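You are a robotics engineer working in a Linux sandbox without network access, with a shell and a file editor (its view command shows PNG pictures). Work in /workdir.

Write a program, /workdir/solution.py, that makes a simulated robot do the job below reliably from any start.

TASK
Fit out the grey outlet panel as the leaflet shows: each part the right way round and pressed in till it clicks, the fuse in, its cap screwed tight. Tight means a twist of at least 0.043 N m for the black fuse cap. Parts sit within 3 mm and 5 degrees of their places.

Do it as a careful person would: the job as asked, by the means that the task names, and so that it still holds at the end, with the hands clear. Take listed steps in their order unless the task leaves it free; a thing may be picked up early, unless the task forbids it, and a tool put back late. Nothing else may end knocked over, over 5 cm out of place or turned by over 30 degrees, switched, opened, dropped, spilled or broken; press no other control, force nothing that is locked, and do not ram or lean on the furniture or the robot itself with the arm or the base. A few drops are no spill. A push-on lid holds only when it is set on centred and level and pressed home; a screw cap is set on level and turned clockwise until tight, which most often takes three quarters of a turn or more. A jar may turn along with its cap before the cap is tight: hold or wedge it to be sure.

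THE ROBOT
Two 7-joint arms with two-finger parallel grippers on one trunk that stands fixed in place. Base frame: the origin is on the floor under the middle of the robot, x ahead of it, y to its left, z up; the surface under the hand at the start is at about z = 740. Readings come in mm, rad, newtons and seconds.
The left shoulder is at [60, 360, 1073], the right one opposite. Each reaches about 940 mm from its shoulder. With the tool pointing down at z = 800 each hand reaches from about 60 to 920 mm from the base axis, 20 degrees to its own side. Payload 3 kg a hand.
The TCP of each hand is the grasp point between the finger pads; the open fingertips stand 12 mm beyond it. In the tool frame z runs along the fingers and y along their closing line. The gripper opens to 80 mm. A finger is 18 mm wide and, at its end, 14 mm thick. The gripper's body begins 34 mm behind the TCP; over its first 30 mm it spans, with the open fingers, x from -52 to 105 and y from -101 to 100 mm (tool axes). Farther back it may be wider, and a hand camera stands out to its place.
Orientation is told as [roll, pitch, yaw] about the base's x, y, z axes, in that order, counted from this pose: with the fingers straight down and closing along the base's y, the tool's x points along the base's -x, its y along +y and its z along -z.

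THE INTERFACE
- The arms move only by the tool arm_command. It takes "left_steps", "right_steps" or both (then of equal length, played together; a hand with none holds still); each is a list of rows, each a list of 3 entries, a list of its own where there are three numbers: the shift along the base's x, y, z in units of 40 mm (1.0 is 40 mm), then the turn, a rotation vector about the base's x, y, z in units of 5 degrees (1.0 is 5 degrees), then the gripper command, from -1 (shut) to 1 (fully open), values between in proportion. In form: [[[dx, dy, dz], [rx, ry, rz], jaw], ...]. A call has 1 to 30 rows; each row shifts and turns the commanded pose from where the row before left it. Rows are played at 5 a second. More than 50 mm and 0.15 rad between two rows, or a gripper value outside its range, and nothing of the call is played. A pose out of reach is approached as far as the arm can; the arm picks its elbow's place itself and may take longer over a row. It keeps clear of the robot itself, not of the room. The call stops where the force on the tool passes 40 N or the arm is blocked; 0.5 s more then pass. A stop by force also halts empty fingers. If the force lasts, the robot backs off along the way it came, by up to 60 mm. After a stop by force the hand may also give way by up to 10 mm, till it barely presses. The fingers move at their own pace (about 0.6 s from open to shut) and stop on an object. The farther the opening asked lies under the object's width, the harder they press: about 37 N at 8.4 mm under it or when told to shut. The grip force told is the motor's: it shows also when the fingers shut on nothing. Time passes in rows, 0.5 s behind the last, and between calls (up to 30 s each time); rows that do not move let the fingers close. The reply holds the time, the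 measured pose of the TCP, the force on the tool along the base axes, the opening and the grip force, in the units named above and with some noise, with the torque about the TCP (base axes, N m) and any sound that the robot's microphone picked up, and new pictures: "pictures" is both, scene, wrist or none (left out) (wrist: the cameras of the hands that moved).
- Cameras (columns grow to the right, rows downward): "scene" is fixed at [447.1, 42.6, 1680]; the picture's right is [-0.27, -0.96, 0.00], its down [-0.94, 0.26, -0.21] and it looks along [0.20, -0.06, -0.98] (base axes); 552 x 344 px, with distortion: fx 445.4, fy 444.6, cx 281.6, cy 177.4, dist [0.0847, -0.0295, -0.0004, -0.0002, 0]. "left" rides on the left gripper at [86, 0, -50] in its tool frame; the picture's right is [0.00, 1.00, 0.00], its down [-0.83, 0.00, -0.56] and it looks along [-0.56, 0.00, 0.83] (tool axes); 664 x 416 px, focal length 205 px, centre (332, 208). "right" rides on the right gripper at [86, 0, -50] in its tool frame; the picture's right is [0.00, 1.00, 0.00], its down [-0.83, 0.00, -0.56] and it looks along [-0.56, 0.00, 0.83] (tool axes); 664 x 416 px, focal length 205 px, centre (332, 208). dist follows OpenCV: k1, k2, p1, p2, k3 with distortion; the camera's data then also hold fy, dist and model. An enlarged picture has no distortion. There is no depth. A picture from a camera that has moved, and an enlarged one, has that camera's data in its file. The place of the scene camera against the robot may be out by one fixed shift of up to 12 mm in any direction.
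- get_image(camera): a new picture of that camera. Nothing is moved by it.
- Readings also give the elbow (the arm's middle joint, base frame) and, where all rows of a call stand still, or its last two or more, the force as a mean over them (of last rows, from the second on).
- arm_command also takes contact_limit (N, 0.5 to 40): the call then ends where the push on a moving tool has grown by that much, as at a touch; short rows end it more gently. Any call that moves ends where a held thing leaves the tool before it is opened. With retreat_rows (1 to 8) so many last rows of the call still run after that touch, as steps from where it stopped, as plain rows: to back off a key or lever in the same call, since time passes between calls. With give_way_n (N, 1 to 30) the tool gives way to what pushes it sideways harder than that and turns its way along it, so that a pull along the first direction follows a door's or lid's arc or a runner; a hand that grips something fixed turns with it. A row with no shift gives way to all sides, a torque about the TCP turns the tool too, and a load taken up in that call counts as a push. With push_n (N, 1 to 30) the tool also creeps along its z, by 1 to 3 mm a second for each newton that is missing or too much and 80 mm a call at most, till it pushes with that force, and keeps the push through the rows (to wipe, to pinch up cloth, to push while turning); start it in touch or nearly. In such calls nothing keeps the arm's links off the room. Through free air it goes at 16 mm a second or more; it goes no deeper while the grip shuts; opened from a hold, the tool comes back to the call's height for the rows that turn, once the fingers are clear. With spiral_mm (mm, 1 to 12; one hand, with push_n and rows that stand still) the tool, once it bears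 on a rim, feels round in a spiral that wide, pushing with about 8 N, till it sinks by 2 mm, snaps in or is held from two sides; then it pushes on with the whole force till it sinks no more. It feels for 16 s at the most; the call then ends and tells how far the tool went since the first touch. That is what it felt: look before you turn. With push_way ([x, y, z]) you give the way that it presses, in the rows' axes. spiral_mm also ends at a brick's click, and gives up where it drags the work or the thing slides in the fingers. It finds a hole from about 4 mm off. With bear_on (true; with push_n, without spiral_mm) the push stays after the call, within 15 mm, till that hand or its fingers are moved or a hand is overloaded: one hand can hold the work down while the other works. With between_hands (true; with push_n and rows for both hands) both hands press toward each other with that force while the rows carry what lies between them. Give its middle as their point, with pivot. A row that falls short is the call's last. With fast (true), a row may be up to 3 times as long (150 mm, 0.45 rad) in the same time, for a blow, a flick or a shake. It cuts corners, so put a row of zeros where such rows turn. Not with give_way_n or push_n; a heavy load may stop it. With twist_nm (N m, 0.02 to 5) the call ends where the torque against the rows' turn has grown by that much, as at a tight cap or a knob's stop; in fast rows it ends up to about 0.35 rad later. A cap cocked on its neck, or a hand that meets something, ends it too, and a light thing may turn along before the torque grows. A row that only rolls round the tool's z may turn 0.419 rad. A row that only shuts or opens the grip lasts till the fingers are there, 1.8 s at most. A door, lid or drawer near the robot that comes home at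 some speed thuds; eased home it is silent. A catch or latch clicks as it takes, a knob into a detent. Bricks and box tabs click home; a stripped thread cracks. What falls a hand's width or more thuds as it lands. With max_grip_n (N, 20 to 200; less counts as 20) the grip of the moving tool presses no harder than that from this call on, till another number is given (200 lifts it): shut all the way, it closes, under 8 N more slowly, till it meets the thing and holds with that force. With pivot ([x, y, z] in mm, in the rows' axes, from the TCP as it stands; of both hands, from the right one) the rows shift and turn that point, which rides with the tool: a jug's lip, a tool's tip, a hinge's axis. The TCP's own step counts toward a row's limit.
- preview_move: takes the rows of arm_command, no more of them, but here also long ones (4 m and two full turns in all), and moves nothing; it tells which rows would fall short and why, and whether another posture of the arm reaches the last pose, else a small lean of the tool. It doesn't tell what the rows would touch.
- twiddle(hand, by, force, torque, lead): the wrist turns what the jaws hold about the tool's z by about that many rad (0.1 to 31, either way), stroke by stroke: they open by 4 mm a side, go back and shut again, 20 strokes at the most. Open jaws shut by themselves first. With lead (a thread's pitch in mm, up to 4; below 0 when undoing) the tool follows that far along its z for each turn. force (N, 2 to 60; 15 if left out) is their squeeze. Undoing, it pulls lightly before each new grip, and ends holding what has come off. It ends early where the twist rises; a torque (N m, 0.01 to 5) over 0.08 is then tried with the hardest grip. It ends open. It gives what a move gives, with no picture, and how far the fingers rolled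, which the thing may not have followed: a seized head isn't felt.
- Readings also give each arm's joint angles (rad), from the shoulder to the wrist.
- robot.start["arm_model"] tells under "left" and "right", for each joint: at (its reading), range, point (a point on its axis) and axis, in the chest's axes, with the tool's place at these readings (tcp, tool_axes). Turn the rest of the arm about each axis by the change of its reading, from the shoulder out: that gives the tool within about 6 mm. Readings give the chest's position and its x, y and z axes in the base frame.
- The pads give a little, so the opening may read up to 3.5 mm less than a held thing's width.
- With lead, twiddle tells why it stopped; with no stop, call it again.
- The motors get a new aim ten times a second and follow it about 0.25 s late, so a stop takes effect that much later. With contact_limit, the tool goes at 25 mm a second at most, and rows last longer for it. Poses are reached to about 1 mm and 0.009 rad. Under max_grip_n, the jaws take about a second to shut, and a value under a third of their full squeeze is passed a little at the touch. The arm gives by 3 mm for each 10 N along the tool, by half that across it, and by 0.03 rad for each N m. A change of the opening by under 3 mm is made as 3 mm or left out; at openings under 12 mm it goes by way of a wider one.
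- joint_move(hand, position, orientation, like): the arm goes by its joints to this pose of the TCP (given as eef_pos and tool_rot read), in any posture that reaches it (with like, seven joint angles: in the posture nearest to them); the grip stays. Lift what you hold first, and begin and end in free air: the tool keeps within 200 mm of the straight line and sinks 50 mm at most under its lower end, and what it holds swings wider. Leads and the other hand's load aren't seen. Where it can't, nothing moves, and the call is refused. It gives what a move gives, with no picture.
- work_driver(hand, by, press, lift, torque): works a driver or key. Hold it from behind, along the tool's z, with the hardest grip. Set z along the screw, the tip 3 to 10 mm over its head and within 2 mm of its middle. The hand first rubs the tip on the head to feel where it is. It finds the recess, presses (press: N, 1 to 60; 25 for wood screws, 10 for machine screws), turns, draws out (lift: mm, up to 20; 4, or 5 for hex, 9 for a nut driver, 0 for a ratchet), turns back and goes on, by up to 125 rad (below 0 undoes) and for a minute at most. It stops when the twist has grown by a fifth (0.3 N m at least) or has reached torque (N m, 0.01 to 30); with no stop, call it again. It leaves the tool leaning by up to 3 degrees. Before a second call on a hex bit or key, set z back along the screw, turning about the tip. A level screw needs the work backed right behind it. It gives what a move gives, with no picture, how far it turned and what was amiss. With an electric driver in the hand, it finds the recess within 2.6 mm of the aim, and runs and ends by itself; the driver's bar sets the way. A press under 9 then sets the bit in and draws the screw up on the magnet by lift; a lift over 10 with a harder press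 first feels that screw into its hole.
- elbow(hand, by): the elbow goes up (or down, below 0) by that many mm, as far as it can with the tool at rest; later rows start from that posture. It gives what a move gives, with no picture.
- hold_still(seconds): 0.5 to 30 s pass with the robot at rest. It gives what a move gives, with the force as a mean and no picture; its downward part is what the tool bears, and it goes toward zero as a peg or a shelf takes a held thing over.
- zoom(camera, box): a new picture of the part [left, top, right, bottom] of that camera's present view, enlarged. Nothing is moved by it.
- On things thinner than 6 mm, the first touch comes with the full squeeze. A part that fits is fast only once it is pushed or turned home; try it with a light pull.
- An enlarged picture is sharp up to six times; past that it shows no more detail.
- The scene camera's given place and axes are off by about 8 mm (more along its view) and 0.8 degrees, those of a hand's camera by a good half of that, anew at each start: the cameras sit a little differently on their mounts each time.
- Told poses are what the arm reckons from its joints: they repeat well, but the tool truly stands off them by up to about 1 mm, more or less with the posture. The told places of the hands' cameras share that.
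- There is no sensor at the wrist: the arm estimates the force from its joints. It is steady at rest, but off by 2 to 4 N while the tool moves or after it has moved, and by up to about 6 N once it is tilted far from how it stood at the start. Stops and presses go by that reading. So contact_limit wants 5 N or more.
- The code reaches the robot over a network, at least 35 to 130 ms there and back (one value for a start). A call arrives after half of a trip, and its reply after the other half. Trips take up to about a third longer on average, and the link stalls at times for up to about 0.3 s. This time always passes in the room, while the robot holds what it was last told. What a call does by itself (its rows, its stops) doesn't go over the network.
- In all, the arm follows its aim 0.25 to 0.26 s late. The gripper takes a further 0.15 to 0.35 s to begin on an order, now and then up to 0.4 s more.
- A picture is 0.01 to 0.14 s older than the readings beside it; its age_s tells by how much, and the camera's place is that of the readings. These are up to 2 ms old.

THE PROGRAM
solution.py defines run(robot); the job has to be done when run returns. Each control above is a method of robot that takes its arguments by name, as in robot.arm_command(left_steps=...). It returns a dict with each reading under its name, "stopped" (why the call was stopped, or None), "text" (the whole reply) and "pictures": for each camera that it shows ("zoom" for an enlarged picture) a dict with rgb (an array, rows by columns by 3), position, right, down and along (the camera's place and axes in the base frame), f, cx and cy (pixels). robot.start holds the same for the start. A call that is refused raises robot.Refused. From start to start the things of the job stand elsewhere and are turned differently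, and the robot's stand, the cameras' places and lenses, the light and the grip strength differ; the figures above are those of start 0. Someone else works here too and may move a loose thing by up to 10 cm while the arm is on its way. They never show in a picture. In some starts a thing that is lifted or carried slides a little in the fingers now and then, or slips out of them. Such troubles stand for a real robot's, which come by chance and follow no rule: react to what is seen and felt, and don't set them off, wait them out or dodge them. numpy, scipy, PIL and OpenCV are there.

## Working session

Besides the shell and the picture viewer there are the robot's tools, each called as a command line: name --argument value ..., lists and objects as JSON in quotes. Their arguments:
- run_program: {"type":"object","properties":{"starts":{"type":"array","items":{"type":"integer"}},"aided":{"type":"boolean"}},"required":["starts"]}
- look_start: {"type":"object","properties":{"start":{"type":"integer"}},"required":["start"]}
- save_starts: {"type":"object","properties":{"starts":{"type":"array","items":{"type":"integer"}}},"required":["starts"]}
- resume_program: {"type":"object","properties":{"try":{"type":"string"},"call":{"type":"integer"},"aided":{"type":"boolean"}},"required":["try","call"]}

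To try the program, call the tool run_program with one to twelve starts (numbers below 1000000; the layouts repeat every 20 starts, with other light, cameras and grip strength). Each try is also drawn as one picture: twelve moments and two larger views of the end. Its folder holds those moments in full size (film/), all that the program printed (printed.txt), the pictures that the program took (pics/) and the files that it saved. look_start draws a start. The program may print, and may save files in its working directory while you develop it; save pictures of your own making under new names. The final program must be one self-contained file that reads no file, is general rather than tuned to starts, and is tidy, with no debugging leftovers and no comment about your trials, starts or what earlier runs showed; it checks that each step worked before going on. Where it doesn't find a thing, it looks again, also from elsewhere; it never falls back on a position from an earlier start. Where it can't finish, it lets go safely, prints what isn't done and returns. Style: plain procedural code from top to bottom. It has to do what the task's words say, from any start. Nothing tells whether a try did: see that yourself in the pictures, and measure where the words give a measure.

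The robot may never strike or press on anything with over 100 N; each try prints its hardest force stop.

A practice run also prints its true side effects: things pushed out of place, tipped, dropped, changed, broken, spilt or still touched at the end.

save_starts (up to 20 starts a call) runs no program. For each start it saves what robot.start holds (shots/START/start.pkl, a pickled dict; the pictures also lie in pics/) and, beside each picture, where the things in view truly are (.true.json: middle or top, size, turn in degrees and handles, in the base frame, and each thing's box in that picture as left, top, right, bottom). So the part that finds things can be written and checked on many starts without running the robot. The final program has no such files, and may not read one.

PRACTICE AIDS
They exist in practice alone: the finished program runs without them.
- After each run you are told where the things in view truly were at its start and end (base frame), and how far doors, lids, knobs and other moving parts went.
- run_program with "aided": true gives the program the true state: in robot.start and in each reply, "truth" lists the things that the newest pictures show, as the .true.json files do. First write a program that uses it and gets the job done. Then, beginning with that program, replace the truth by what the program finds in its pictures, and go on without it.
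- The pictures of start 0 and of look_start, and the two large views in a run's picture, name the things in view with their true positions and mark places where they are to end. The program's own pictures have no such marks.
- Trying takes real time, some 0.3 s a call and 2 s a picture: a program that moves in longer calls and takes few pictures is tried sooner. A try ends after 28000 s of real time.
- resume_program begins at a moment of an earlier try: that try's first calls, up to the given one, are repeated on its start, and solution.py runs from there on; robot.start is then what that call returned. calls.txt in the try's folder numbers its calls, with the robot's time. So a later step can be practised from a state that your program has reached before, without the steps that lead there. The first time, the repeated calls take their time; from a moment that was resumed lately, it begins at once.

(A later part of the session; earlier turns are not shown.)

run_program --starts '[0]' --aided true

```text
start 0: the program ran to its end; ended at 20 s after 39 calls; force stops 0; side effects: none; picture: runs/002_start0/film.png
truly, at the start (base frame, mm): white cartridge fuse middle [675.0, -212.0, 760.0], turned 90.0 degrees; black mains outlet middle [746.0, 94.0, 752.0], turned -151.0 degrees; black mains outlet middle [655.0, 258.0, 752.0], turned -176.0 degrees; grey usb module middle [764.0, 216.0, 752.0], turned -34.0 degrees; red rocker middle [760.0, -9.0, 754.0], turned -92.0 degrees; black fuse socket middle [482.0, -7.0, 749.0], turned 156.0 degrees; black fuse cap middle [629.0, -116.0, 748.0], turned 112.0 degrees; grey outlet panel middle [630.0, 30.0, 775.0], turned -90.0 degrees
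truly, at the end (base frame, mm): white cartridge fuse middle [675.0, -212.0, 760.0], turned 90.0 degrees; black mains outlet middle [746.0, 94.0, 752.0], turned -151.0 degrees; black mains outlet middle [655.0, 258.0, 752.0], turned -176.0 degrees; grey usb module middle [764.0, 216.0, 752.0], turned -34.0 degrees; red rocker middle [760.0, -9.0, 754.0], turned -92.0 degrees; black fuse socket middle [482.0, -7.0, 749.0], turned 156.0 degrees; black fuse cap middle [629.0, -116.0, 748.0], turned 112.0 degrees; grey outlet panel middle [630.0, 30.0, 775.0], turned -90.0 degrees; leaflet middle [914.0, 47.0, 873.0], turned -87.0 degrees
: [0.1, 0.7, -2.6]
right_torque: [-0.02, 0.01, 0.0]
right_opening: 80.0
right_grip_force: 0.2
right_joint angles: [0.082, -0.131, 0.054, 2.307, 0.009, 0.965, 0.129]
right_elbow: [100.0, -352.0, 1397.2]
left joints allow a turn about the tool's z of: [3.84, -2.094]
chest position: [0.2, -0.1, 1073.0]
chest axes: [[1.0, 0.0002, -0.0002], [-0.0002, 1.0, 0.0002], [0.0002, -0.0002, 1.0]]
time_s: 18.1
left_eef_pos: [500.6, 300.0, 999.6]
left_tool_rot: [0.0, 0.0, 0.002]
left_wrist_force: [1.3, 0.7, -0.1]
left_torque: [-0.21, 0.09, -0.04]
left_opening: 80.0
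left_grip_force: 0.0
left_joint angles: [0.031, -0.213, 0.103, 2.506, 0.03, 0.845, 0.115]
left_elbow: [72.8, 350.8, 1399.0]
right_eef_pos: [628.4, -116.6, 830.4]
right_tool_rot: [0.0, 0.0, 0.0]
right_wrist_force: [1.6, 2.4, -1.0]
right_torque: [-0.13, 0.15, 0.04]
right_opening: 80.0
right_grip_force: 0.1
right_joint angles: [0.281, 0.559, 0.126, 1.951, -0.112, 0.637, 0.476]
right_elbow: [284.9, -284.1, 1297.1]
right joints allow a turn about the tool's z of: [2.269, -4.712]
chest position: [-0.0, 0.0, 1073.0]
chest axes: [[1.0, 0.0, 0.0], [0.0, 1.0, 0.0], [0.0, 0.0, 1.0]]
cap 5.86 times; it has an f, cx and cy of its own {'position': array([ 541.8, -116.9,  881. ]), 'right': array([-1.9e-03,  1.0e+00,  5.0e-04]), 'down': array([0.8271, 0.0013, 0.5621]), 'along': array([ 0.5621,  0.0015, -0.8271]), 'f': 1203.5, 'cx': 332.0, 'cy': 222.6, 'age_s': 0.02, 'rgb': (416, 664, 3)}
time_s: 20.3
left_eef_pos: [500.5, 300.0, 999.6]
left_tool_rot: [0.0, -0.001, 0.002]
left_wrist_force: [0.7, 0.3, -0.1]
left_torque: [-0.21, 0.05, -0.02]
left_opening: 80.0
left_grip_force: 0.1
left_joint angles: [0.031, -0.213, 0.103, 2.506, 0.03, 0.845, 0.115]
left_elbow: [72.8, 350.8, 1399.0]
right_eef_pos: [675.3, -198.5, 840.4]
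right_tool_rot: [0.0, 0.0, 0.002]
right_wrist_force: [0.8, -0.3, -3.0]
right_torque: [0.2, 0.08, -0.01]
right_opening: 80.0
right_grip_force: 0.1
right_joint angles: [0.157, 0.579, 0.105, 1.88, -0.091, 0.688, 0.314]
right_elbow: [298.0, -314.2, 1292.0]
right joints allow a turn about the tool's z of: [2.269, -4.538]
chest position: [-0.0, -0.1, 1073.0]
chest axes: [[1.0, 0.0, 0.0], [0.0, 1.0, 0.0], [0.0, 0.0, 1.0]]
block 3.69 times; it has an f, cx and cy of its own {'position': array([ 588.6, -199. ,  890.6]), 'right': array([-0.0022,  1.    ,  0.    ]), 'down': array([0.8272, 0.0018, 0.5619]), 'along': array([ 0.5619,  0.0012, -0.8272]), 'f': 757.7, 'cx': 339.4, 'cy': 219.1, 'age_s': 0.027, 'rgb': (416, 664, 3)}
```

```bash
cd /workdir; ls runs/002_start0 runs/002_start0/pics; head -c 3000 runs/002_start0/printed.txt; cd runs/002_start0; python3 -c "
import cv2,numpy as np
r=lambda n:cv2.imread(n+'.png')
L=[r(n)[::-1,::-1] for n in ['leaf','leaf_a','leaf_b','leaf_c','leaf_d','leaf_e','leaf_f','leaf_g']]
print([l.shape for l in L])
L=[cv2.resize(l,(664,416)) for l in L]
cv2.imwrite('/workdir/view/leaf.png',np.vstack([np.hstack(L[i:i+2]) for i in range(0,8,2)]))
L=[cv2.resize(r(n),(664,416)) for n in ['panel','mains','usb','rocker','socket','cap','block','block']]
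cv2.imwrite('/workdir/view/parts.png',np.vstack([np.hstack(L[i:i+2]) for i in range(0,8,2)]))
"
```

```text
runs/002_start0:
block.png
calls.txt
cap.png
film
film.png
leaf.png
leaf_a.png
leaf_b.png
leaf_c.png
leaf_d.png
leaf_e.png
leaf_f.png
leaf_g.png
mains.png
panel.png
pics
printed.txt
rocker.png
socket.png
solution.py
usb.png

runs/002_start0/pics:
000_left.json
000_left.png
000_right.json
000_right.png
000_scene.json
000_scene.png
002_left.json
002_left.png
003_zoom.json
003_zoom.png
004_left.json
004_left.png
005_zoom.json
005_zoom.png
006_left.json
006_left.png
007_zoom.json
007_zoom.png
008_left.json
008_left.png
009_zoom.json
009_zoom.png
010_left.json
010_left.png
011_zoom.json
011_zoom.png
012_left.json
012_left.png
013_zoom.json
013_zoom.png
014_left.json
014_left.png
015_zoom.json
015_zoom.png
016_left.json
016_left.png
017_zoom.json
017_zoom.png
020_left.json
020_left.png
021_zoom.json
021_zoom.png
023_left.json
023_left.png
024_zoom.json
024_zoom.png
026_left.json
026_left.png
027_zoom.json
027_zoom.png
030_left.json
030_left.png
031_zoom.json
031_zoom.png
033_left.json
033_left.png
034_zoom.json
034_zoom.png
038_right.json
038_right.png
039_zoom.json
039_zoom.png
041_right.json
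041_right.png
042_zoom.json
042_zoom.png
dict_keys(['stopped', 'text', 'time_s', 'left_eef_pos', 'left_tool_rot', 'left_wrist_force', 'left_torque', 'left_opening', 'left_grip_force', 'left_joint angles', 'left_elbow', 'right_eef_pos', 'right_tool_rot', 'right_wrist_force', 'right_torque', 'right_opening', 'right_grip_force', 'right_joint angles', 'right_elbow', 'chest position', 'chest axes', 'truth', 'pictures', 'arm_model'])
[{'name': 'white cartridge fuse', 'centre': [675.0, -212.0, 760.0], 'size': [6.0, 6.0, 32.0], 'yaw': 90.0, 'tilt': 0, 'foot_top_z': [744.0, 776.0]}, {'name': 'black mains outlet', 'centre': [746.0, 94.0, 752.0], 'size': [46.0, 26.0, 24.0], 'yaw': -151.0, 'tilt': 0, 'foot_top_z': [740.0, 764.0]}, {'name': 'black mains outlet', 'centre': [655.0, 258.0, 752.0], 'size': [46.0, 26.0, 24.0], 'yaw': -176.0, 'tilt': 0, 'foot_top_z': [740.0, 764.0]}, {'name': 'grey usb module', 'centre': [764.0, 216.0, 752.0], 'size': [24.0, 28.0, 24.0], 'yaw': -34.0, 'tilt': 0, 'foot_top_z': [740.0, 764.0]}, {'name': 'red rocker', 'centre': [760.0, -9.0, 754.0], 'size': [25.0, 32.0, 29.0], 'yaw': -92.0, 'tilt': 0, 'foot_top_z': [740.0, 769.0]}, {'name': 'black fuse socket', 'centre': [482.0, -7.0, 749.0], 'size': [19.0, 19.0, 36.0], 'yaw': 156.0, 'tilt': 84, 'foot_top_z': [737.0, 760.0]}, {'name': 'black fuse cap', 'centre': [629.0, -116.0, 748.0], 'size': [18.0, 18.0, 17.0], 'yaw': 112.0, 'tilt': 0, 'foot_top_z': [740.0, 757.0]}, {'name': 'grey outlet panel', 'centre': [630.0, 30.0, 775.0], 'size': [150.0, 80.0, 2.0], 'yaw': -90.0, 'tilt': 0, 'foot_top_z': [774.0, 776.0]}]
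time_s: 1.8
left_eef_pos: [639.5, 29.4, 1050.0]
left_tool_rot: [0.007, -0.344, 0.004]
left_wrist_force: [-0.9, 0.1, 1.4]
left_torque: [-0.1, -0.09, -0.11]
left_opening: 80.0
left_grip_force: 0.1
left_joint angles: [0.318, 0.253, 0.248, 1.887, -0.365, 0.747, 0.789]
left_elbow: [202.1, 291.9, 1359.0]
right_eef_pos: [546.0, -292.9, 1039.5]
right_tool_rot: [0.0, 0.0, 0.0]
right_wrist_force: [0.9, 0.6, -0.6]
right_torque: [0.1, 0.16, -0.1]
right_opening: 80.0
right_grip_force: 0.1
right_joint angles: [0.082, -0.133, 0.054, 2.309, 0.009, 0.965, 0.129]
right_elbow: [100.2, -352.0, 1396.9]
left joints allow a turn about the tool's z of: [4.712, -1.396]
chest position: [-0.2, 0.1, 1073.0]
chest axes: [[1.0, 0.0, 0.0002], [0.0, 1.0, -0.0001], [-0.0002, 0.0001, 1.0]]
leaf 1.95 times; it has an f, cx and cy of its own {'position': array([ 541.6,   29. , 1068.4]), 'right': array([-0.006 ,  1.    ,  0.0055]), 'down': array([ 0.5877, -0.0009,  0.809 ]), 'along': array([ 0.809 ,  0.0081, -0.5877]), 'f': 401.2, 'cx': 365.2, 'cy': 160.2, 'age_s': 0.028, 'rgb': (416, 664, 3)}
leaf_a 4.74 times; it has an f, cx and cy of its own {'position': array([ 541.6,   29.1, 1068.4]), 'right': array([-0.0066,  1.    ,  0.0046]), 'down': array([5.869e-01, 2.000e-04, 8.096e-01]), 'along': array([ 0.8096,  0.008 , -0.5869]), 'f': 974.2, 'cx': 616.6, 'cy': 234.1, 'age_s': 0.041, 'rgb': (416, 664, 3)}
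leaf_b 4.74 times; it has an f, cx and cy of its own[(416, 664, 3), (416, 664, 3), (416, 664, 3), (416, 664, 3), (416, 664, 3), (416, 664, 3), (416, 664, 3), (416, 664, 3)]
```

View /workdir/view/leaf.png

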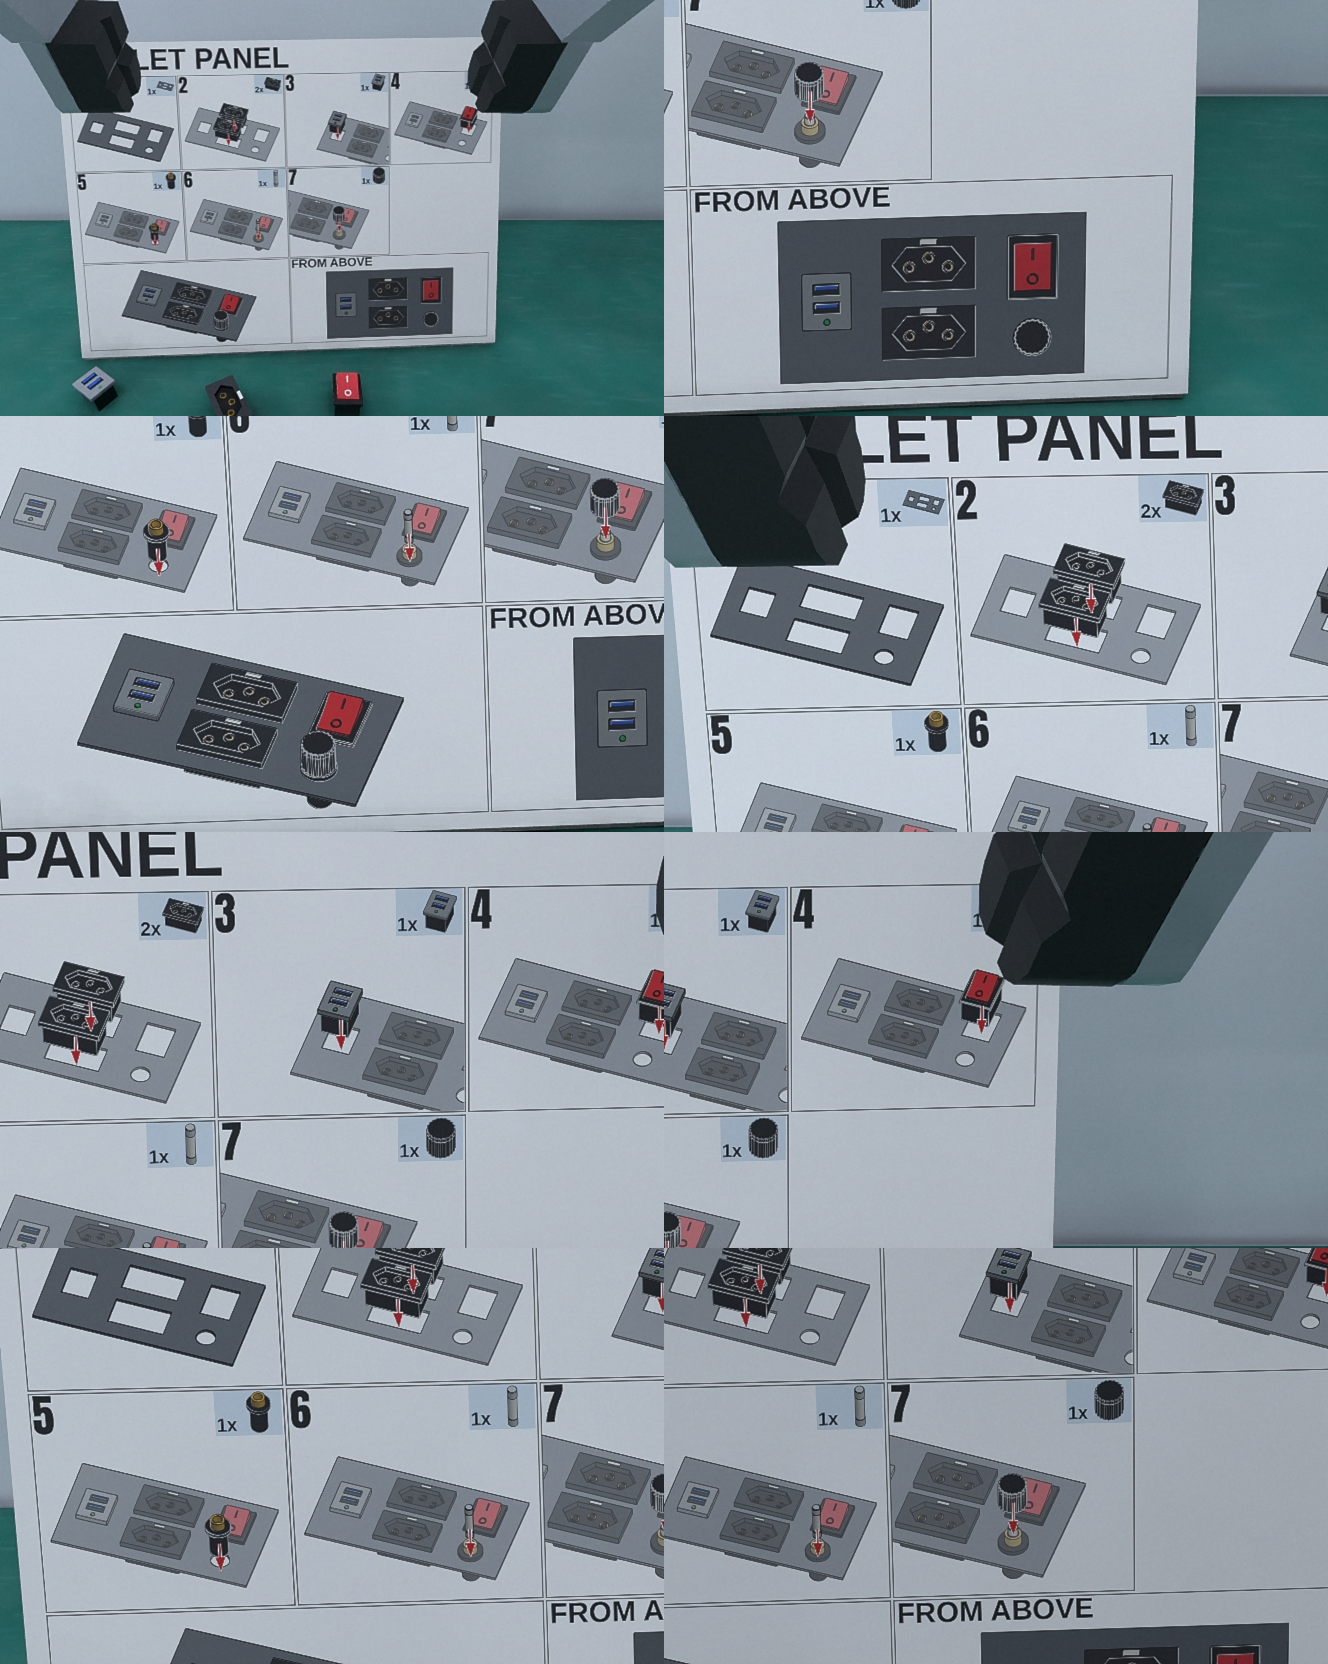

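View /workdir/view/parts.png

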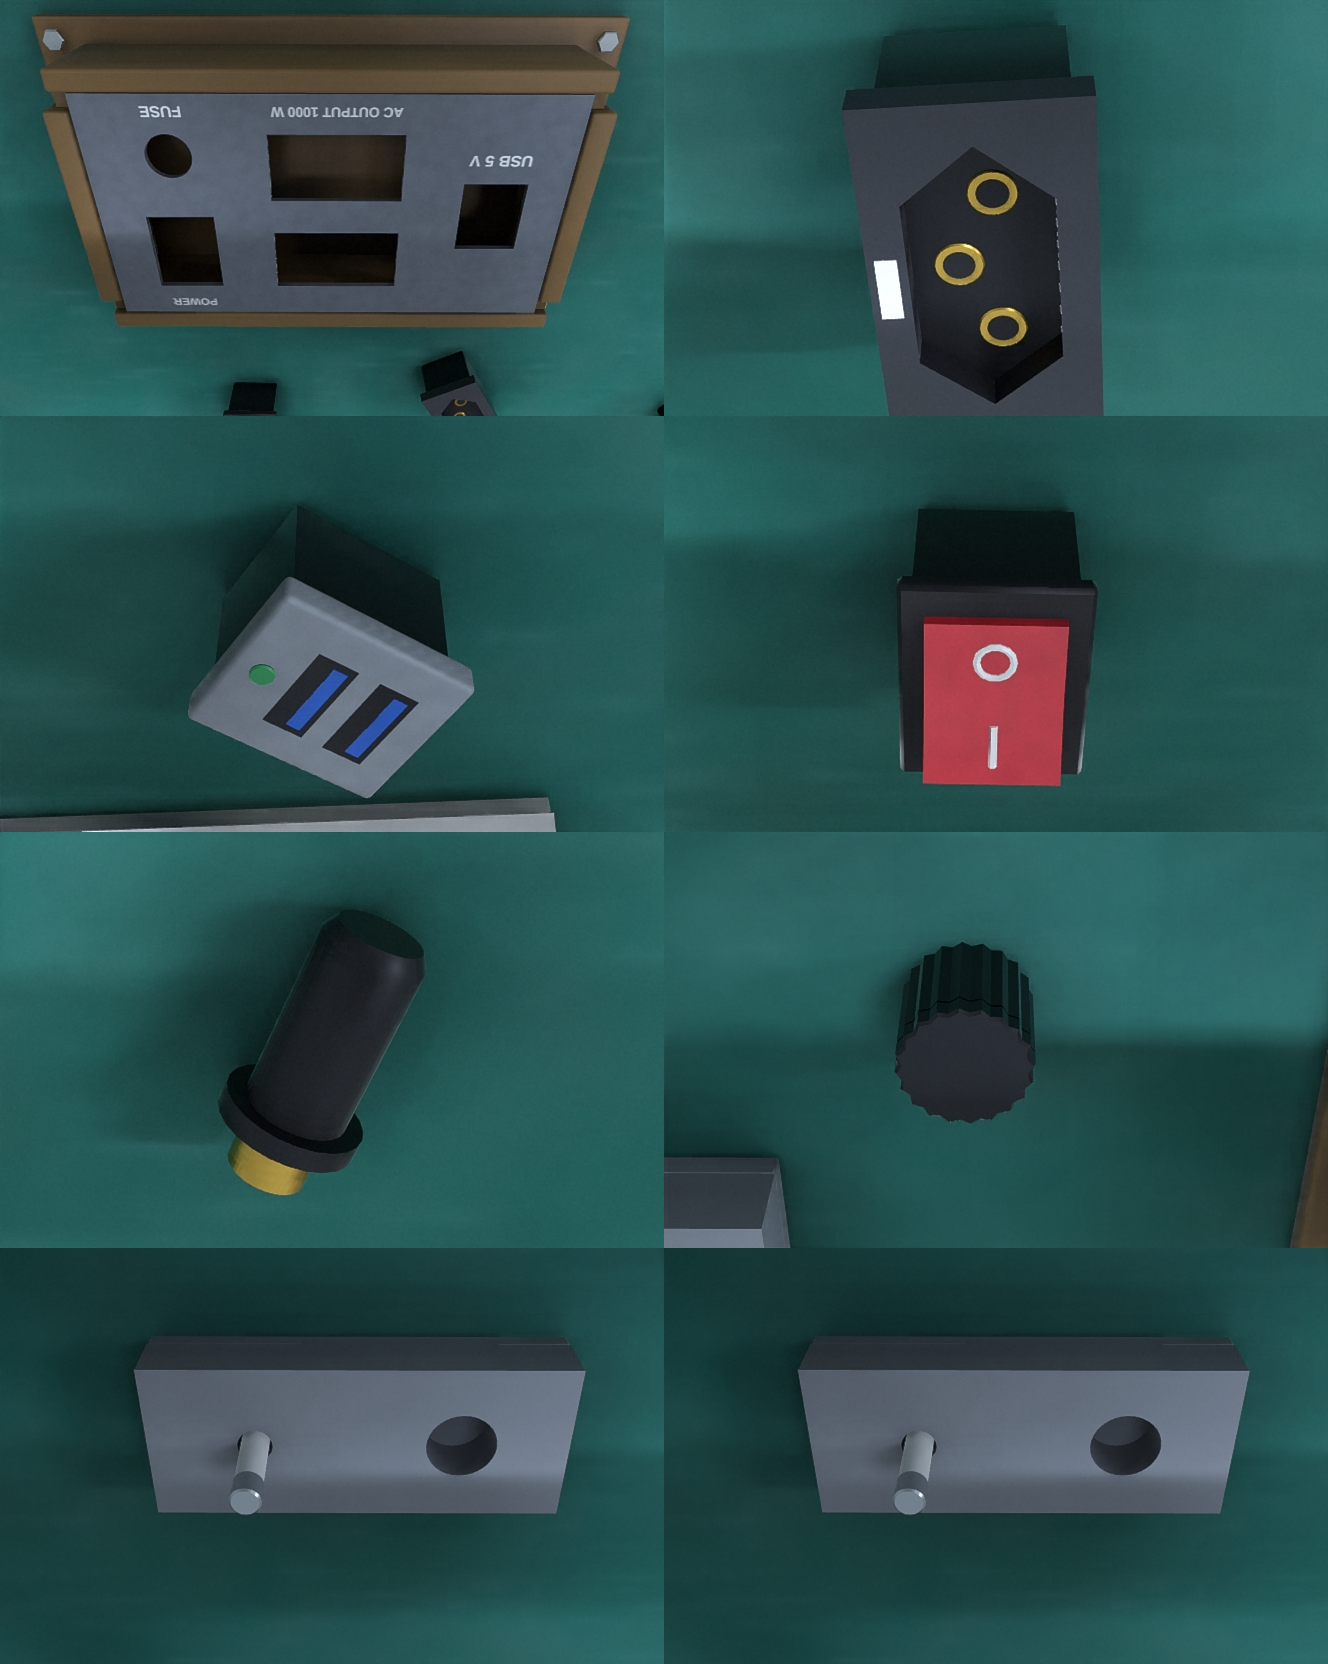

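```bash
cd /workdir; mkdir -p dev; cat > dev/base0.py <<'EOF'
import numpy as np, cv2, pickle
from scipy.spatial.transform import Rotation as Rot
R0=np.diag([-1.,1,-1])
st={}
def pose(h):
    r=st['r']; return np.array(r[h+'_eef_pos']), Rot.from_euler('xyz',r[h+'_tool_rot'])
def move(h,p,rpy=(0,0,0),jaw=1,**kw):
    p0,r0=pose(h)
    d=np.array(p)-p0; w=(Rot.from_euler('xyz',rpy,degrees=True)*r0.inv()).as_rotvec()
    n=int(max(1,np.ceil(np.linalg.norm(d)/40),np.ceil(np.linalg.norm(w)/0.12)))
    st['r']=st['robot'].arm_command(**{h+'_steps':[[list(d/n/40),list(np.degrees(w)/n/5),jaw]]*n+[[[0,0,0],[0,0,0],jaw]]},**kw)
    r=st['r']
    print(h,np.round(p,1),rpy,'->',r[h+'_eef_pos'],np.round(np.degrees(r[h+'_tool_rot']),2),r[h+'_opening'],r[h+'_wrist_force'],r['stopped'])
def cam_of(h):
    p,r=pose(h); R=r.as_matrix()@R0
    a=np.radians(34.2)
    return dict(position=p+R@[86,0,-50],right=R@[0,1,0],down=R@[-np.cos(a),0,-np.sin(a)],along=R@[-np.sin(a),0,np.cos(a)],f=205.4,cx=332,cy=208)
def proj(c,P):
    d=np.array(P)-c['position']; z=d@c['along']
    return c['cx']+c['f']*(d@c['right'])/z, c['cy']+c['f']*(d@c['down'])/z
def zoom(h,P,w,name,c=None):
    c=c or cam_of(h)
    u,v=proj(c,P)
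    W,H=2*c['cx'],2*c['cy']
    if h=='scene': W,H=552,344
    hh=int(w*H/W)
    u=int(np.clip(u,w,W-w)); v=int(np.clip(v,hh,H-hh))
    r=st['robot'].zoom(camera=h,box=[u-w,v-hh,u+w,v+hh])
    z=r['pictures']['zoom']
    cv2.imwrite(name+'.png',z['rgb'][:,:,::-1])
    d=dict(z); d.pop('rgb'); d['reading']={k:v for k,v in st['r'].items() if k not in('pictures','text')}; d['zr']={k:v for k,v in r.items() if k!='pictures'};d['hand']=h
    pickle.dump(d,open(name+'.pkl','wb'))
    return r
EOF
cat dev/base0.py > solution.py; cat >> solution.py <<'EOF'
def run(robot):
    st['r']=robot.start; st['robot']=robot
    sc=robot.start['pictures']['scene']
    move('left',[500,330,1000])
    move('right',[600,-200,1130],(0,0,0),1)
    r=zoom('scene',[580,-200,1180],120,'s1',sc)
    print(r.keys(), r['text'])
    move('right',[600,-200,1130],(0,0,90),-0.5)
    zoom('scene',[600,-200,1180],120,'s2',sc)
    move('right',[600,-100,1000],(0,0,0),-0.5)
    move('left',[480,130,980],(-60,0,0),1)
    move('left',[480,130,980],(0,0,0),1)
    move('left',[600,150,1000],(0,0,-90),1)
    move('left',[600,150,1000],(-45,0,-90),1) if 0 else None
    move('left',[600,150,1000],(0,-45,-90),1)
    zoom('left',[600,-100,1050],150,'l1')
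    move('right',[600,-100,1000],(0,0,90),-0.5)
    zoom('left',[600,-100,1050],150,'l2')
    move('right',[600,-100,1000],(0,0,90),1)
    zoom('left',[600,-100,1050],150,'l3')
    zoom('right',[600,-100,1000],330,'r1')
    move('right',[600,-100,1000],(0,0,90),-1)
    zoom('right',[600,-100,1000],110,'r2')
    move('right',[600,-100,1000],(0,0,90),-0.35)
    zoom('right',[600,-100,1000],110,'r3')
EOF
```

```text
(no output)
```

run_program --starts '[8]' --aided true

```text
start 8: the program ran to its end; ended at 32 s after 20 calls; force stops 0; side effects: none; picture: runs/003_start8/film.png
truly, at the start (base frame, mm): white cartridge fuse middle [675.0, -212.0, 760.0], turned 90.0 degrees; black mains outlet middle [769.0, 242.0, 752.0], turned 14.0 degrees; black mains outlet middle [649.0, 259.0, 752.0], turned -148.0 degrees; grey usb module middle [724.0, -24.0, 752.0], turned 49.0 degrees; red rocker middle [841.0, -258.0, 754.0], turned 24.0 degrees; black fuse socket middle [753.0, 139.0, 749.0], turned 111.0 degrees; black fuse cap middle [505.0, -104.0, 748.0], turned -87.0 degrees; grey outlet panel middle [630.0, 30.0, 775.0], turned -90.0 degrees
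truly, at the end (base frame, mm): white cartridge fuse middle [675.0, -212.0, 760.0], turned 90.0 degrees; black mains outlet middle [769.0, 242.0, 752.0], turned 14.0 degrees; black mains outlet middle [649.0, 259.0, 752.0], turned -148.0 degrees; grey usb module middle [724.0, -24.0, 752.0], turned 49.0 degrees; red rocker middle [841.0, -258.0, 754.0], turned 24.0 degrees; black fuse socket middle [753.0, 139.0, 749.0], turned 111.0 degrees; black fuse cap middle [505.0, -104.0, 748.0], turned -87.0 degrees; grey outlet panel middle [630.0, 30.0, 775.0], turned -90.0 degrees; leaflet middle [942.0, 33.0, 873.0], turned -83.0 degrees
left [ 500  330 1000] (0, 0, 0) -> [500.5, 330.0, 1000.3] [0. 0. 0.] 80.1 [0.3, -1.8, 0.3] None
right [ 600 -200 1130] (0, 0, 0) -> [599.8, -199.8, 1130.0] [-0.06  0.11  0.  ] 80.1 [-1.4, -2.0, 0.7] None
dict_keys(['stopped', 'text', '2.31 times; it has an f, cx and cy of its own', 'truth', 'pictures']) 2.31 times; it has an f, cx and cy of its own
right [ 600 -200 1130] (0, 0, 90) -> [599.7, -200.0, 1130.3] [6.000e-02 1.100e-01 9.013e+01] 20.1 [0.5, -0.1, -0.7] None
right [ 600 -100 1000] (0, 0, 0) -> [599.9, -100.5, 999.7] [-0.17 -0.23  0.11] 20.1 [1.9, -0.2, -0.4] None
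left [480 130 980] (-60, 0, 0) -> [479.6, 129.7, 979.3] [-59.99   0.    -0.23] 80.1 [0.3, 0.7, -1.9] None
left [480 130 980] (0, 0, 0) -> [479.0, 130.0, 980.3] [0.   0.   0.29] 80.1 [0.6, -1.3, 0.0] None
left [ 600  150 1000] (0, 0, -90) -> [599.7, 150.0, 999.4] [ -0.11  -0.11 -90.13] 80.1 [-0.4, 0.6, 1.0] None
left [ 600  150 1000] (0, -45, -90) -> [600.4, 149.5, 1000.0] [  0.17 -45.21 -90.07] 80.1 [0.7, 0.5, -0.5] None
right [ 600 -100 1000] (0, 0, 90) -> [600.0, -100.4, 999.5] [ 0.11  0.17 89.67] 20.1 [0.1, 0.4, 0.1] None
right [ 600 -100 1000] (0, 0, 90) -> [600.1, -99.6, 1000.4] [ 0.11 -0.17 90.13] 79.6 [0.1, -2.1, -0.6] None
right [ 600 -100 1000] (0, 0, 90) -> [599.8, -100.9, 1000.2] [ 0.11 -0.17 90.13] 0.0 [0.8, -1.5, -0.3] None
right [ 600 -100 1000] (0, 0, 90) -> [599.9, -100.1, 999.3] [ 0.11  0.29 89.61] 26.0 [1.5, -0.8, -0.6] None
```

```bash
cd /workdir; cat > dev/mont.py <<'EOF'
import sys,cv2,numpy as np
out=sys.argv[1]; cols=int(sys.argv[2]); fs=sys.argv[3:]
import os
sc=float(os.environ.get('SC',1))
W,H=int(664*sc),int(416*sc)
L=[]
for f in fs:
    im=cv2.imread(f); g=float(os.environ.get('G',1))
    if g!=1: im=(255*(im/255.)**g).astype(np.uint8)
    im=cv2.resize(im,(W,H),interpolation=cv2.INTER_AREA); cv2.putText(im,'/'.join(f.split('/')[-2:])[-34:],(3,12),0,0.4,(0,255,255),1); L.append(im)
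while len(L)%cols: L.append(np.zeros_like(L[0]))
cv2.imwrite('/workdir/view/'+out+'.png',np.vstack([np.hstack(L[i:i+cols]) for i in range(0,len(L),cols)]))
EOF
cd runs/003_start8; python3 /workdir/dev/mont.py m 2 s1.png s2.png l1.png l2.png l3.png r1.png r2.png r3.png
```

```text
(no output)
```

View /workdir/view/m.png

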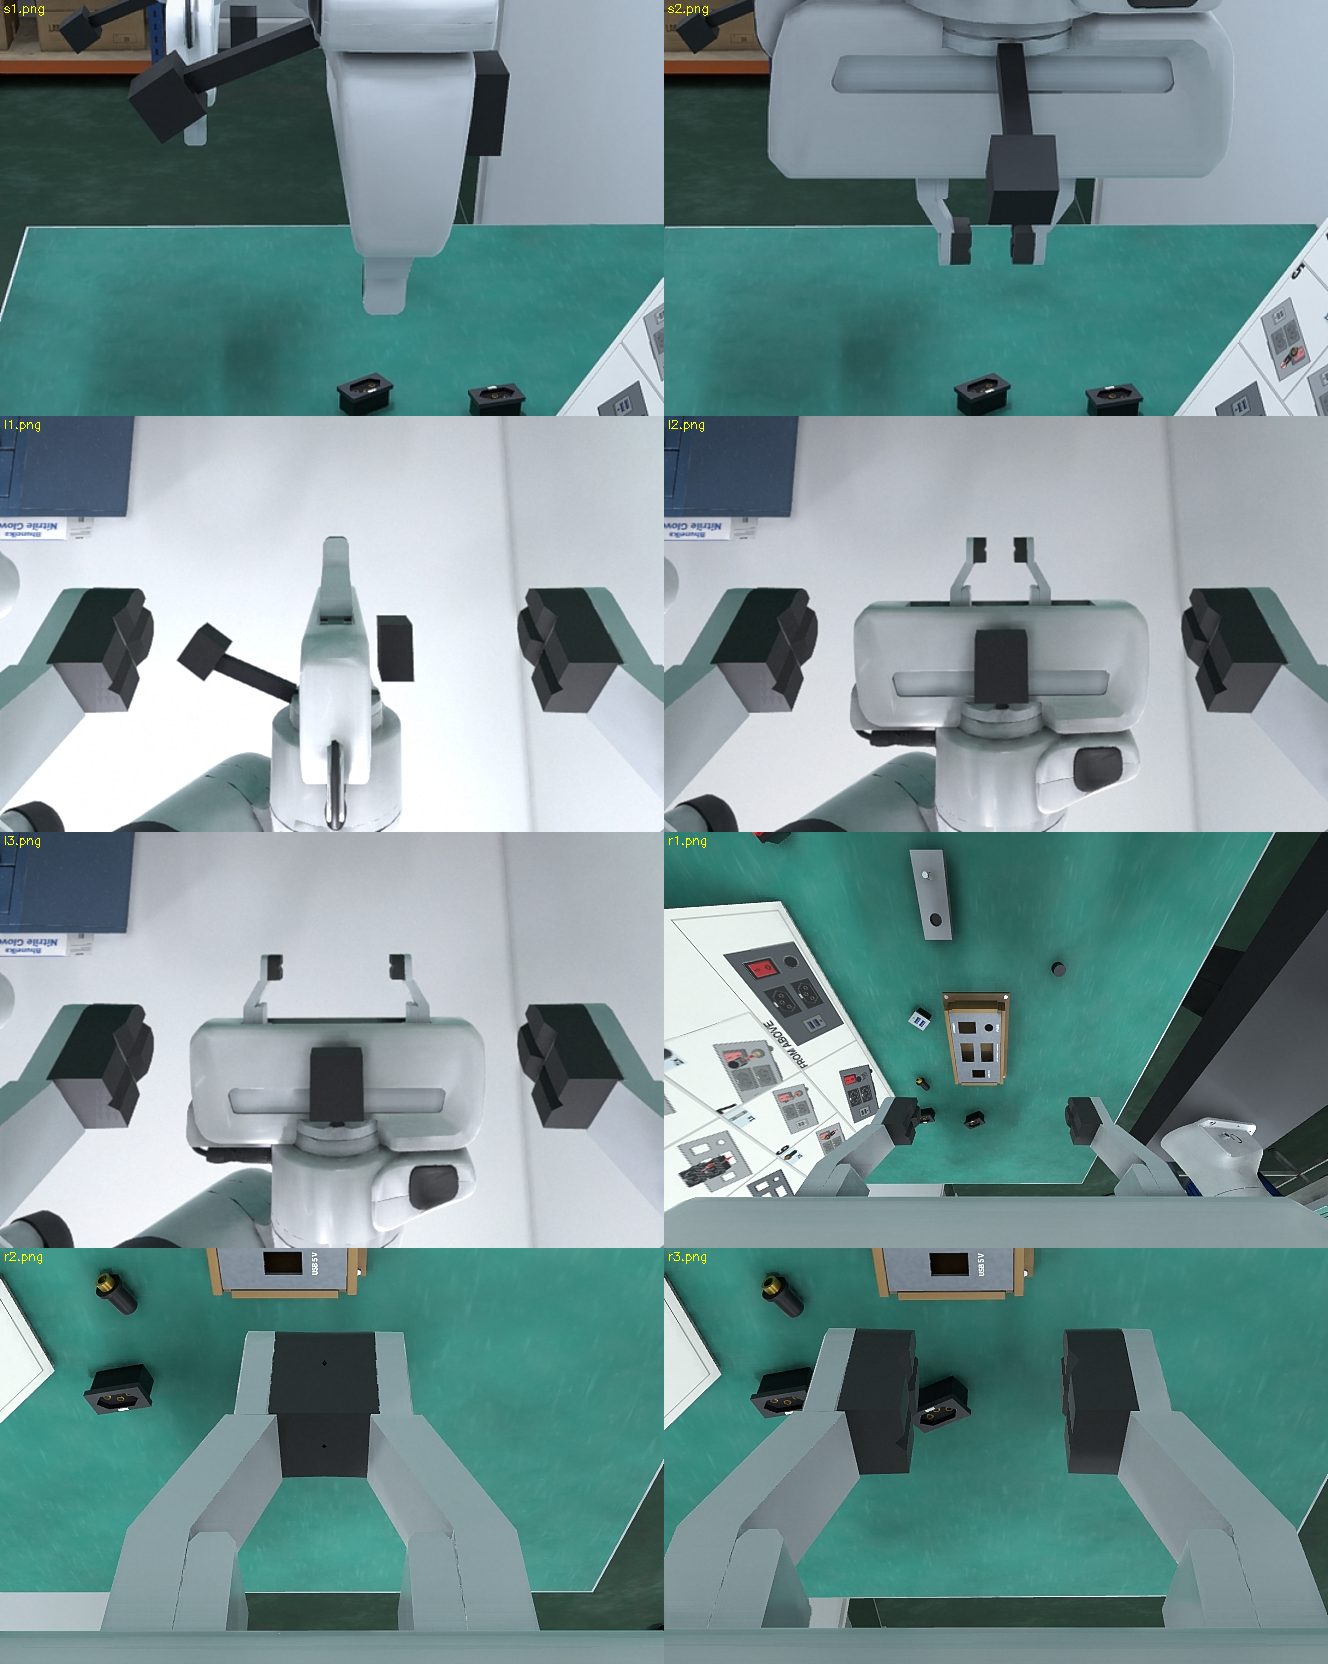

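```bash
cd /workdir; cat dev/base0.py > solution.py; cat >> solution.py <<'EOF'
def look(h,P,rpy,dist,half,name,ang=-8):
    R=Rot.from_euler('xyz',rpy,degrees=True).as_matrix()@R0
    a=np.radians(34.2+ang)
    ray=R@[-np.sin(a),0,np.cos(a)]
    p=np.array(P)-dist*ray-R@[86,0,-50]
    move(h,p,rpy,1)
    st['r']=st['robot'].hold_still(seconds=0.5)
    zoom(h,P,max(56,int(half*205/dist)),name)
def run(robot):
    st['r']=robot.start; st['robot']=robot
    T={t['name']:t for t in robot.start['truth']}
    P=[630,30,776]
    move('right',[500,-400,1000])
    views=[((0,0,0),170),((0,0,0),260),((0,0,-60),170),((0,0,-110),170),((0,0,60),170),((0,0,120),170),((0,0,180),200),((0,25,0),200),((20,10,0),200),((-20,10,0),200),((0,-15,0),200)]
    for i,(rpy,d) in enumerate(views): look('left',P,rpy,d,125,'Lp%d'%i)
    for n,P1,hf in (('mains',[655,258,758],42),('usb',[764,216,758],36),('rocker',[760,-9,760],38),('socket',[482,-7,749],36)):
        for i,(rpy,ang) in enumerate((((0,0,0),-25),((0,0,0),15),((0,0,-70),15),((0,0,70),15),((0,0,130),15))):
            if n in('usb','rocker'): look('left',P1,rpy,190 if ang>0 else 160,hf,n+str(i),ang)
            else: look('left',P1,rpy,150,hf,n+str(i),ang)
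    move('left',[500,350,1000])
    views=[((0,0,0),170),((0,0,0),260),((0,0,60),170),((0,0,110),170),((0,0,-60),170),((0,0,-120),170),((0,0,-180),200),((0,25,0),200),((20,10,0),200),((-20,10,0),200),((0,-15,0),200)]
    for i,(rpy,d) in enumerate(views): look('right',P,rpy,d,125,'Rp%d'%i)
    for n,P1,hf in (('cap',[629,-116,750],30),('block',[675,-190,760],70)):
        for i,(rpy,ang) in enumerate((((0,0,0),-25),((0,0,0),15),((0,0,70),15),((0,0,-70),15))):
            look('right',P1,rpy,160,hf,n+str(i),ang)
EOF
```

```text
(no output)
```

run_program --starts '[0]' --aided true

```text
start 0: the program ran to its end; ended at 208 s after 152 calls; force stops 0; side effects: none; picture: runs/004_start0/film.png
truly, at the start (base frame, mm): white cartridge fuse middle [675.0, -212.0, 760.0], turned 90.0 degrees; black mains outlet middle [746.0, 94.0, 752.0], turned -151.0 degrees; black mains outlet middle [655.0, 258.0, 752.0], turned -176.0 degrees; grey usb module middle [764.0, 216.0, 752.0], turned -34.0 degrees; red rocker middle [760.0, -9.0, 754.0], turned -92.0 degrees; black fuse socket middle [482.0, -7.0, 749.0], turned 156.0 degrees; black fuse cap middle [629.0, -116.0, 748.0], turned 112.0 degrees; grey outlet panel middle [630.0, 30.0, 775.0], turned -90.0 degrees
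truly, at the end (base frame, mm): white cartridge fuse middle [675.0, -212.0, 760.0], turned 90.0 degrees; black mains outlet middle [746.0, 94.0, 752.0], turned -151.0 degrees; black mains outlet middle [655.0, 258.0, 752.0], turned -176.0 degrees; grey usb module middle [764.0, 216.0, 752.0], turned -34.0 degrees; red rocker middle [760.0, -9.0, 754.0], turned -92.0 degrees; black fuse socket middle [482.0, -7.0, 749.0], turned 156.0 degrees; black fuse cap middle [629.0, -116.0, 748.0], turned 112.0 degrees; grey outlet panel middle [630.0, 30.0, 775.0], turned -90.0 degrees; leaflet middle [925.0, 42.0, 873.0], turned -88.0 degrees
, 0.5] None
left [472.6 -32.9 797. ] (0, 0, 70) -> [473.0, -33.5, 797.5] [ 0.   -0.4  69.79] 80.0 [0.3, -0.3, 0.6] None
left [499.7 -28.1 797. ] (0, 0, 130) -> [495.8, -29.0, 795.8] [ -0.17   0.   121.01] 80.0 [0.5, 0.1, 1.4] None
left [ 500  350 1000] (0, 0, 0) -> [499.6, 349.1, 999.4] [ 0.29 -0.06  0.11] 80.0 [-0.3, 0.1, 0.4] None
right [640.9  30.  878.5] (0, 0, 0) -> [641.2, 30.7, 879.0] [-0.11  0.11  0.11] 80.0 [0.1, 1.0, -2.3] None
right [601.2  30.  959.3] (0, 0, 0) -> [600.8, 30.0, 959.5] [0. 0. 0.] 80.0 [0.6, 1.1, -4.2] None
right [635.5  39.5 878.5] (0, 0, 60) -> [636.7, 40.2, 878.4] [-6.00e-02  0.00e+00  6.01e+01] 80.0 [2.1, 1.6, -2.5] None
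right [626.3  40.3 878.5] (0, 0, 110) -> [626.2, 39.8, 878.4] [1.1000e-01 1.1000e-01 1.1012e+02] 80.0 [-0.2, 0.9, -1.1] None
right [635.5  20.5 878.5] (0, 0, -60) -> [635.5, 20.3, 878.7] [  0.23  -0.11 -59.99] 80.0 [-0.2, 0.2, -0.7] None
right [624.5  20.5 878.5] (0, 0, -120) -> [626.7, 20.2, 878.4] [-1.100e-01  1.100e-01 -1.123e+02] 80.0 [0.1, 0.3, -0.8] None
right [632.3  30.  905.5] (0, 0, -180) -> [626.8, 20.3, 878.4] [-1.100e-01  1.100e-01 -1.123e+02] 80.0 [0.2, -0.2, -1.7] None
right [682.6  30.  894.3] (0, 25, 0) -> [677.7, 29.3, 891.6] [-1.26 24.12 -6.59] 80.0 [-0.4, 1.8, 0.2] None
right [648.9 -14.3 896.2] (20, 10, 0) -> [649.0, -13.8, 896.8] [19.88 10.03 -0.29] 80.0 [0.7, 0.7, -0.9] None
right [648.9  74.3 896.2] (-20, 10, 0) -> [648.3, 74.2, 895.4] [-19.88   9.8    0.11] 80.0 [0.8, 2.0, -2.0] None
right [594.3  30.  900.4] (0, -15, 0) -> [595.7, 29.5, 900.9] [ -0.11 -15.01  -0.11] 80.0 [1.0, 1.7, -1.4] None
right [ 689.4 -116.   857.9] (0, 0, 0) -> [689.3, -116.3, 857.9] [0.29 0.   0.23] 80.0 [-0.4, 2.1, -2.5] None
right [ 593.9 -116.   804.5] (0, 0, 0) -> [594.2, -116.0, 804.7] [0.   0.11 0.11] 80.0 [0.6, 1.7, -2.0] None
right [ 617.  -149.   804.5] (0, 0, 70) -> [617.3, -148.1, 804.5] [-0.23 -0.11 69.96] 80.0 [-1.1, 2.3, -1.5] None
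right [617.  -83.  804.5] (0, 0, -70) -> [618.0, -83.0, 804.4] [  0.11   0.   -70.07] 80.0 [0.6, -0.6, -1.7] None
right [ 735.4 -190.   867.9] (0, 0, 0) -> [734.9, -190.1, 868.3] [-0.29  0.17 -0.23] 80.0 [1.3, 1.7, -2.7] None
right [ 639.9 -190.   814.5] (0, 0, 0) -> [640.3, -190.0, 815.1] [0.23 0.   0.17] 80.0 [2.6, 1.2, -2.6] None
right [ 663.  -223.   814.5] (0, 0, 70) -> [663.4, -223.2, 814.8] [ 0.   -0.23 70.3 ] 80.0 [-0.1, 1.1, -2.9] None
right [ 663.  -157.   814.5] (0, 0, -70) -> [663.0, -158.0, 814.6] [ 0.00e+00 -6.00e-02 -7.03e+01] 80.0 [0.6, 1.1, -1.9] None
```

```bash
cd /workdir/runs/004_start0; head -22 printed.txt; cat calls.txt | head -20; SC=0.6 python3 /workdir/dev/mont.py m 4 Lp?.png Lp10.png Rp0.png;  SC=0.5 G=0.7 python3 /workdir/dev/mont.py m2 5 mains?.png usb?.png rocker?.png socket?.png cap?.png cap0.png block?.png
```

```text
right [ 500 -400 1000] (0, 0, 0) -> [499.7, -400.5, 1000.1] [0.11 0.   0.  ] 80.0 [0.9, 1.8, -4.0] None
left [640.9  30.  878.5] (0, 0, 0) -> [640.4, 30.3, 878.5] [-0.11 -0.11 -0.11] 80.0 [0.7, -0.3, 0.2] None
left [601.2  30.  959.3] (0, 0, 0) -> [601.1, 29.9, 959.0] [-0.11 -0.11  0.  ] 80.0 [-0.1, -0.9, 0.1] None
left [635.5  20.5 878.5] (0, 0, -60) -> [635.7, 20.0, 879.0] [  0.29   0.4  -59.7 ] 80.0 [-0.1, 1.5, -0.3] None
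left [626.3  19.7 878.5] (0, 0, -110) -> [626.4, 19.9, 878.4] [ 2.3000e-01 -1.1000e-01 -1.1029e+02] 80.0 [-0.6, 0.0, 0.7] None
left [635.5  39.5 878.5] (0, 0, 60) -> [635.7, 40.5, 877.8] [-0.52  0.11 59.93] 80.0 [0.3, -0.3, 0.3] None
left [624.5  39.5 878.5] (0, 0, 120) -> [625.3, 39.1, 879.5] [ 1.1000e-01 -1.7000e-01  1.2038e+02] 80.0 [-1.0, 0.3, 0.3] None
left [632.3  30.  905.5] (0, 0, 180) -> [625.9, 37.8, 881.6] [  0.    -0.23 127.88] 80.0 [-0.1, 1.2, 0.2] None
left [682.6  30.  894.3] (0, 25, 0) -> [682.7, 30.7, 894.2] [-0.23 25.1  -0.34] 80.0 [0.6, 1.6, 0.3] None
left [648.9 -14.3 896.2] (20, 10, 0) -> [649.3, -14.5, 895.5] [20.28 10.2   0.11] 80.0 [0.2, 1.4, 1.6] None
left [648.9  74.3 896.2] (-20, 10, 0) -> [648.5, 74.1, 896.6] [-20.23   9.63  -0.23] 80.0 [-0.1, 0.9, -0.8] None
left [594.3  30.  900.4] (0, -15, 0) -> [594.5, 30.5, 899.5] [  0.11 -15.01   0.11] 80.0 [-0.5, 0.4, 0.4] None
left [717.  258.  856.1] (0, 0, 0) -> [717.1, 258.2, 856.8] [ 0.   -0.11  0.  ] 80.0 [0.0, 1.7, 0.0] None
left [627.5 258.  806. ] (0, 0, 0) -> [626.8, 259.2, 806.3] [0.11 0.11 0.  ] 80.0 [0.1, -0.6, 0.1] None
left [645.6 283.9 806. ] (0, 0, -70) -> [646.5, 283.2, 806.2] [ -0.11   0.29 -70.07] 80.0 [-1.1, -0.5, -0.5] None
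left [645.6 232.1 806. ] (0, 0, 70) -> [646.0, 233.3, 806.2] [ 0.11 -0.52 70.36] 80.0 [0.0, 0.5, 0.3] None
left [672.7 236.9 806. ] (0, 0, 130) -> [673.0, 236.4, 806.8] [1.1e-01 0.0e+00 1.3e+02] 80.0 [-0.9, 0.7, 0.5] None
left [824.4 216.  865.9] (0, 0, 0) -> [825.5, 216.0, 865.2] [-0.11 -0.06 -0.11] 80.0 [-0.9, -0.4, 0.6] None
left [706.2 216.  832.1] (0, 0, 0) -> [706.0, 215.7, 831.3] [-0.11 -0.06  0.  ] 80.0 [0.8, -0.2, 1.0] None
left [744.2 270.3 832.1] (0, 0, -70) -> [744.7, 270.1, 833.6] [  0.11   0.   -69.9 ] 80.0 [-1.3, 0.9, -0.6] None
left [744.2 161.7 832.1] (0, 0, 70) -> [744.6, 160.5, 830.3] [ 0.11  0.23 69.79] 80.0 [-0.5, 1.4, 0.7] None
left [801.2 171.7 832.1] (0, 0, 130) -> [800.3, 172.6, 833.6] [ -0.57   0.   129.2 ] 80.0 [-2.5, -0.3, 1.0] None
1 1.6 s arm_command
2 4.1 s arm_command
3 5.2 s hold_still
4 5.3 s zoom
5 6.7 s arm_command
6 7.7 s hold_still
7 7.8 s zoom
8 10.4 s arm_command
9 11.5 s hold_still
10 11.6 s zoom
11 14.0 s arm_command
12 15.1 s hold_still
13 15.1 s zoom
14 20.9 s arm_command
15 22.0 s hold_still
16 22.1 s zoom
17 24.9 s arm_command
18 25.9 s hold_still
19 26.0 s zoom
20 27.1 s arm_command
```

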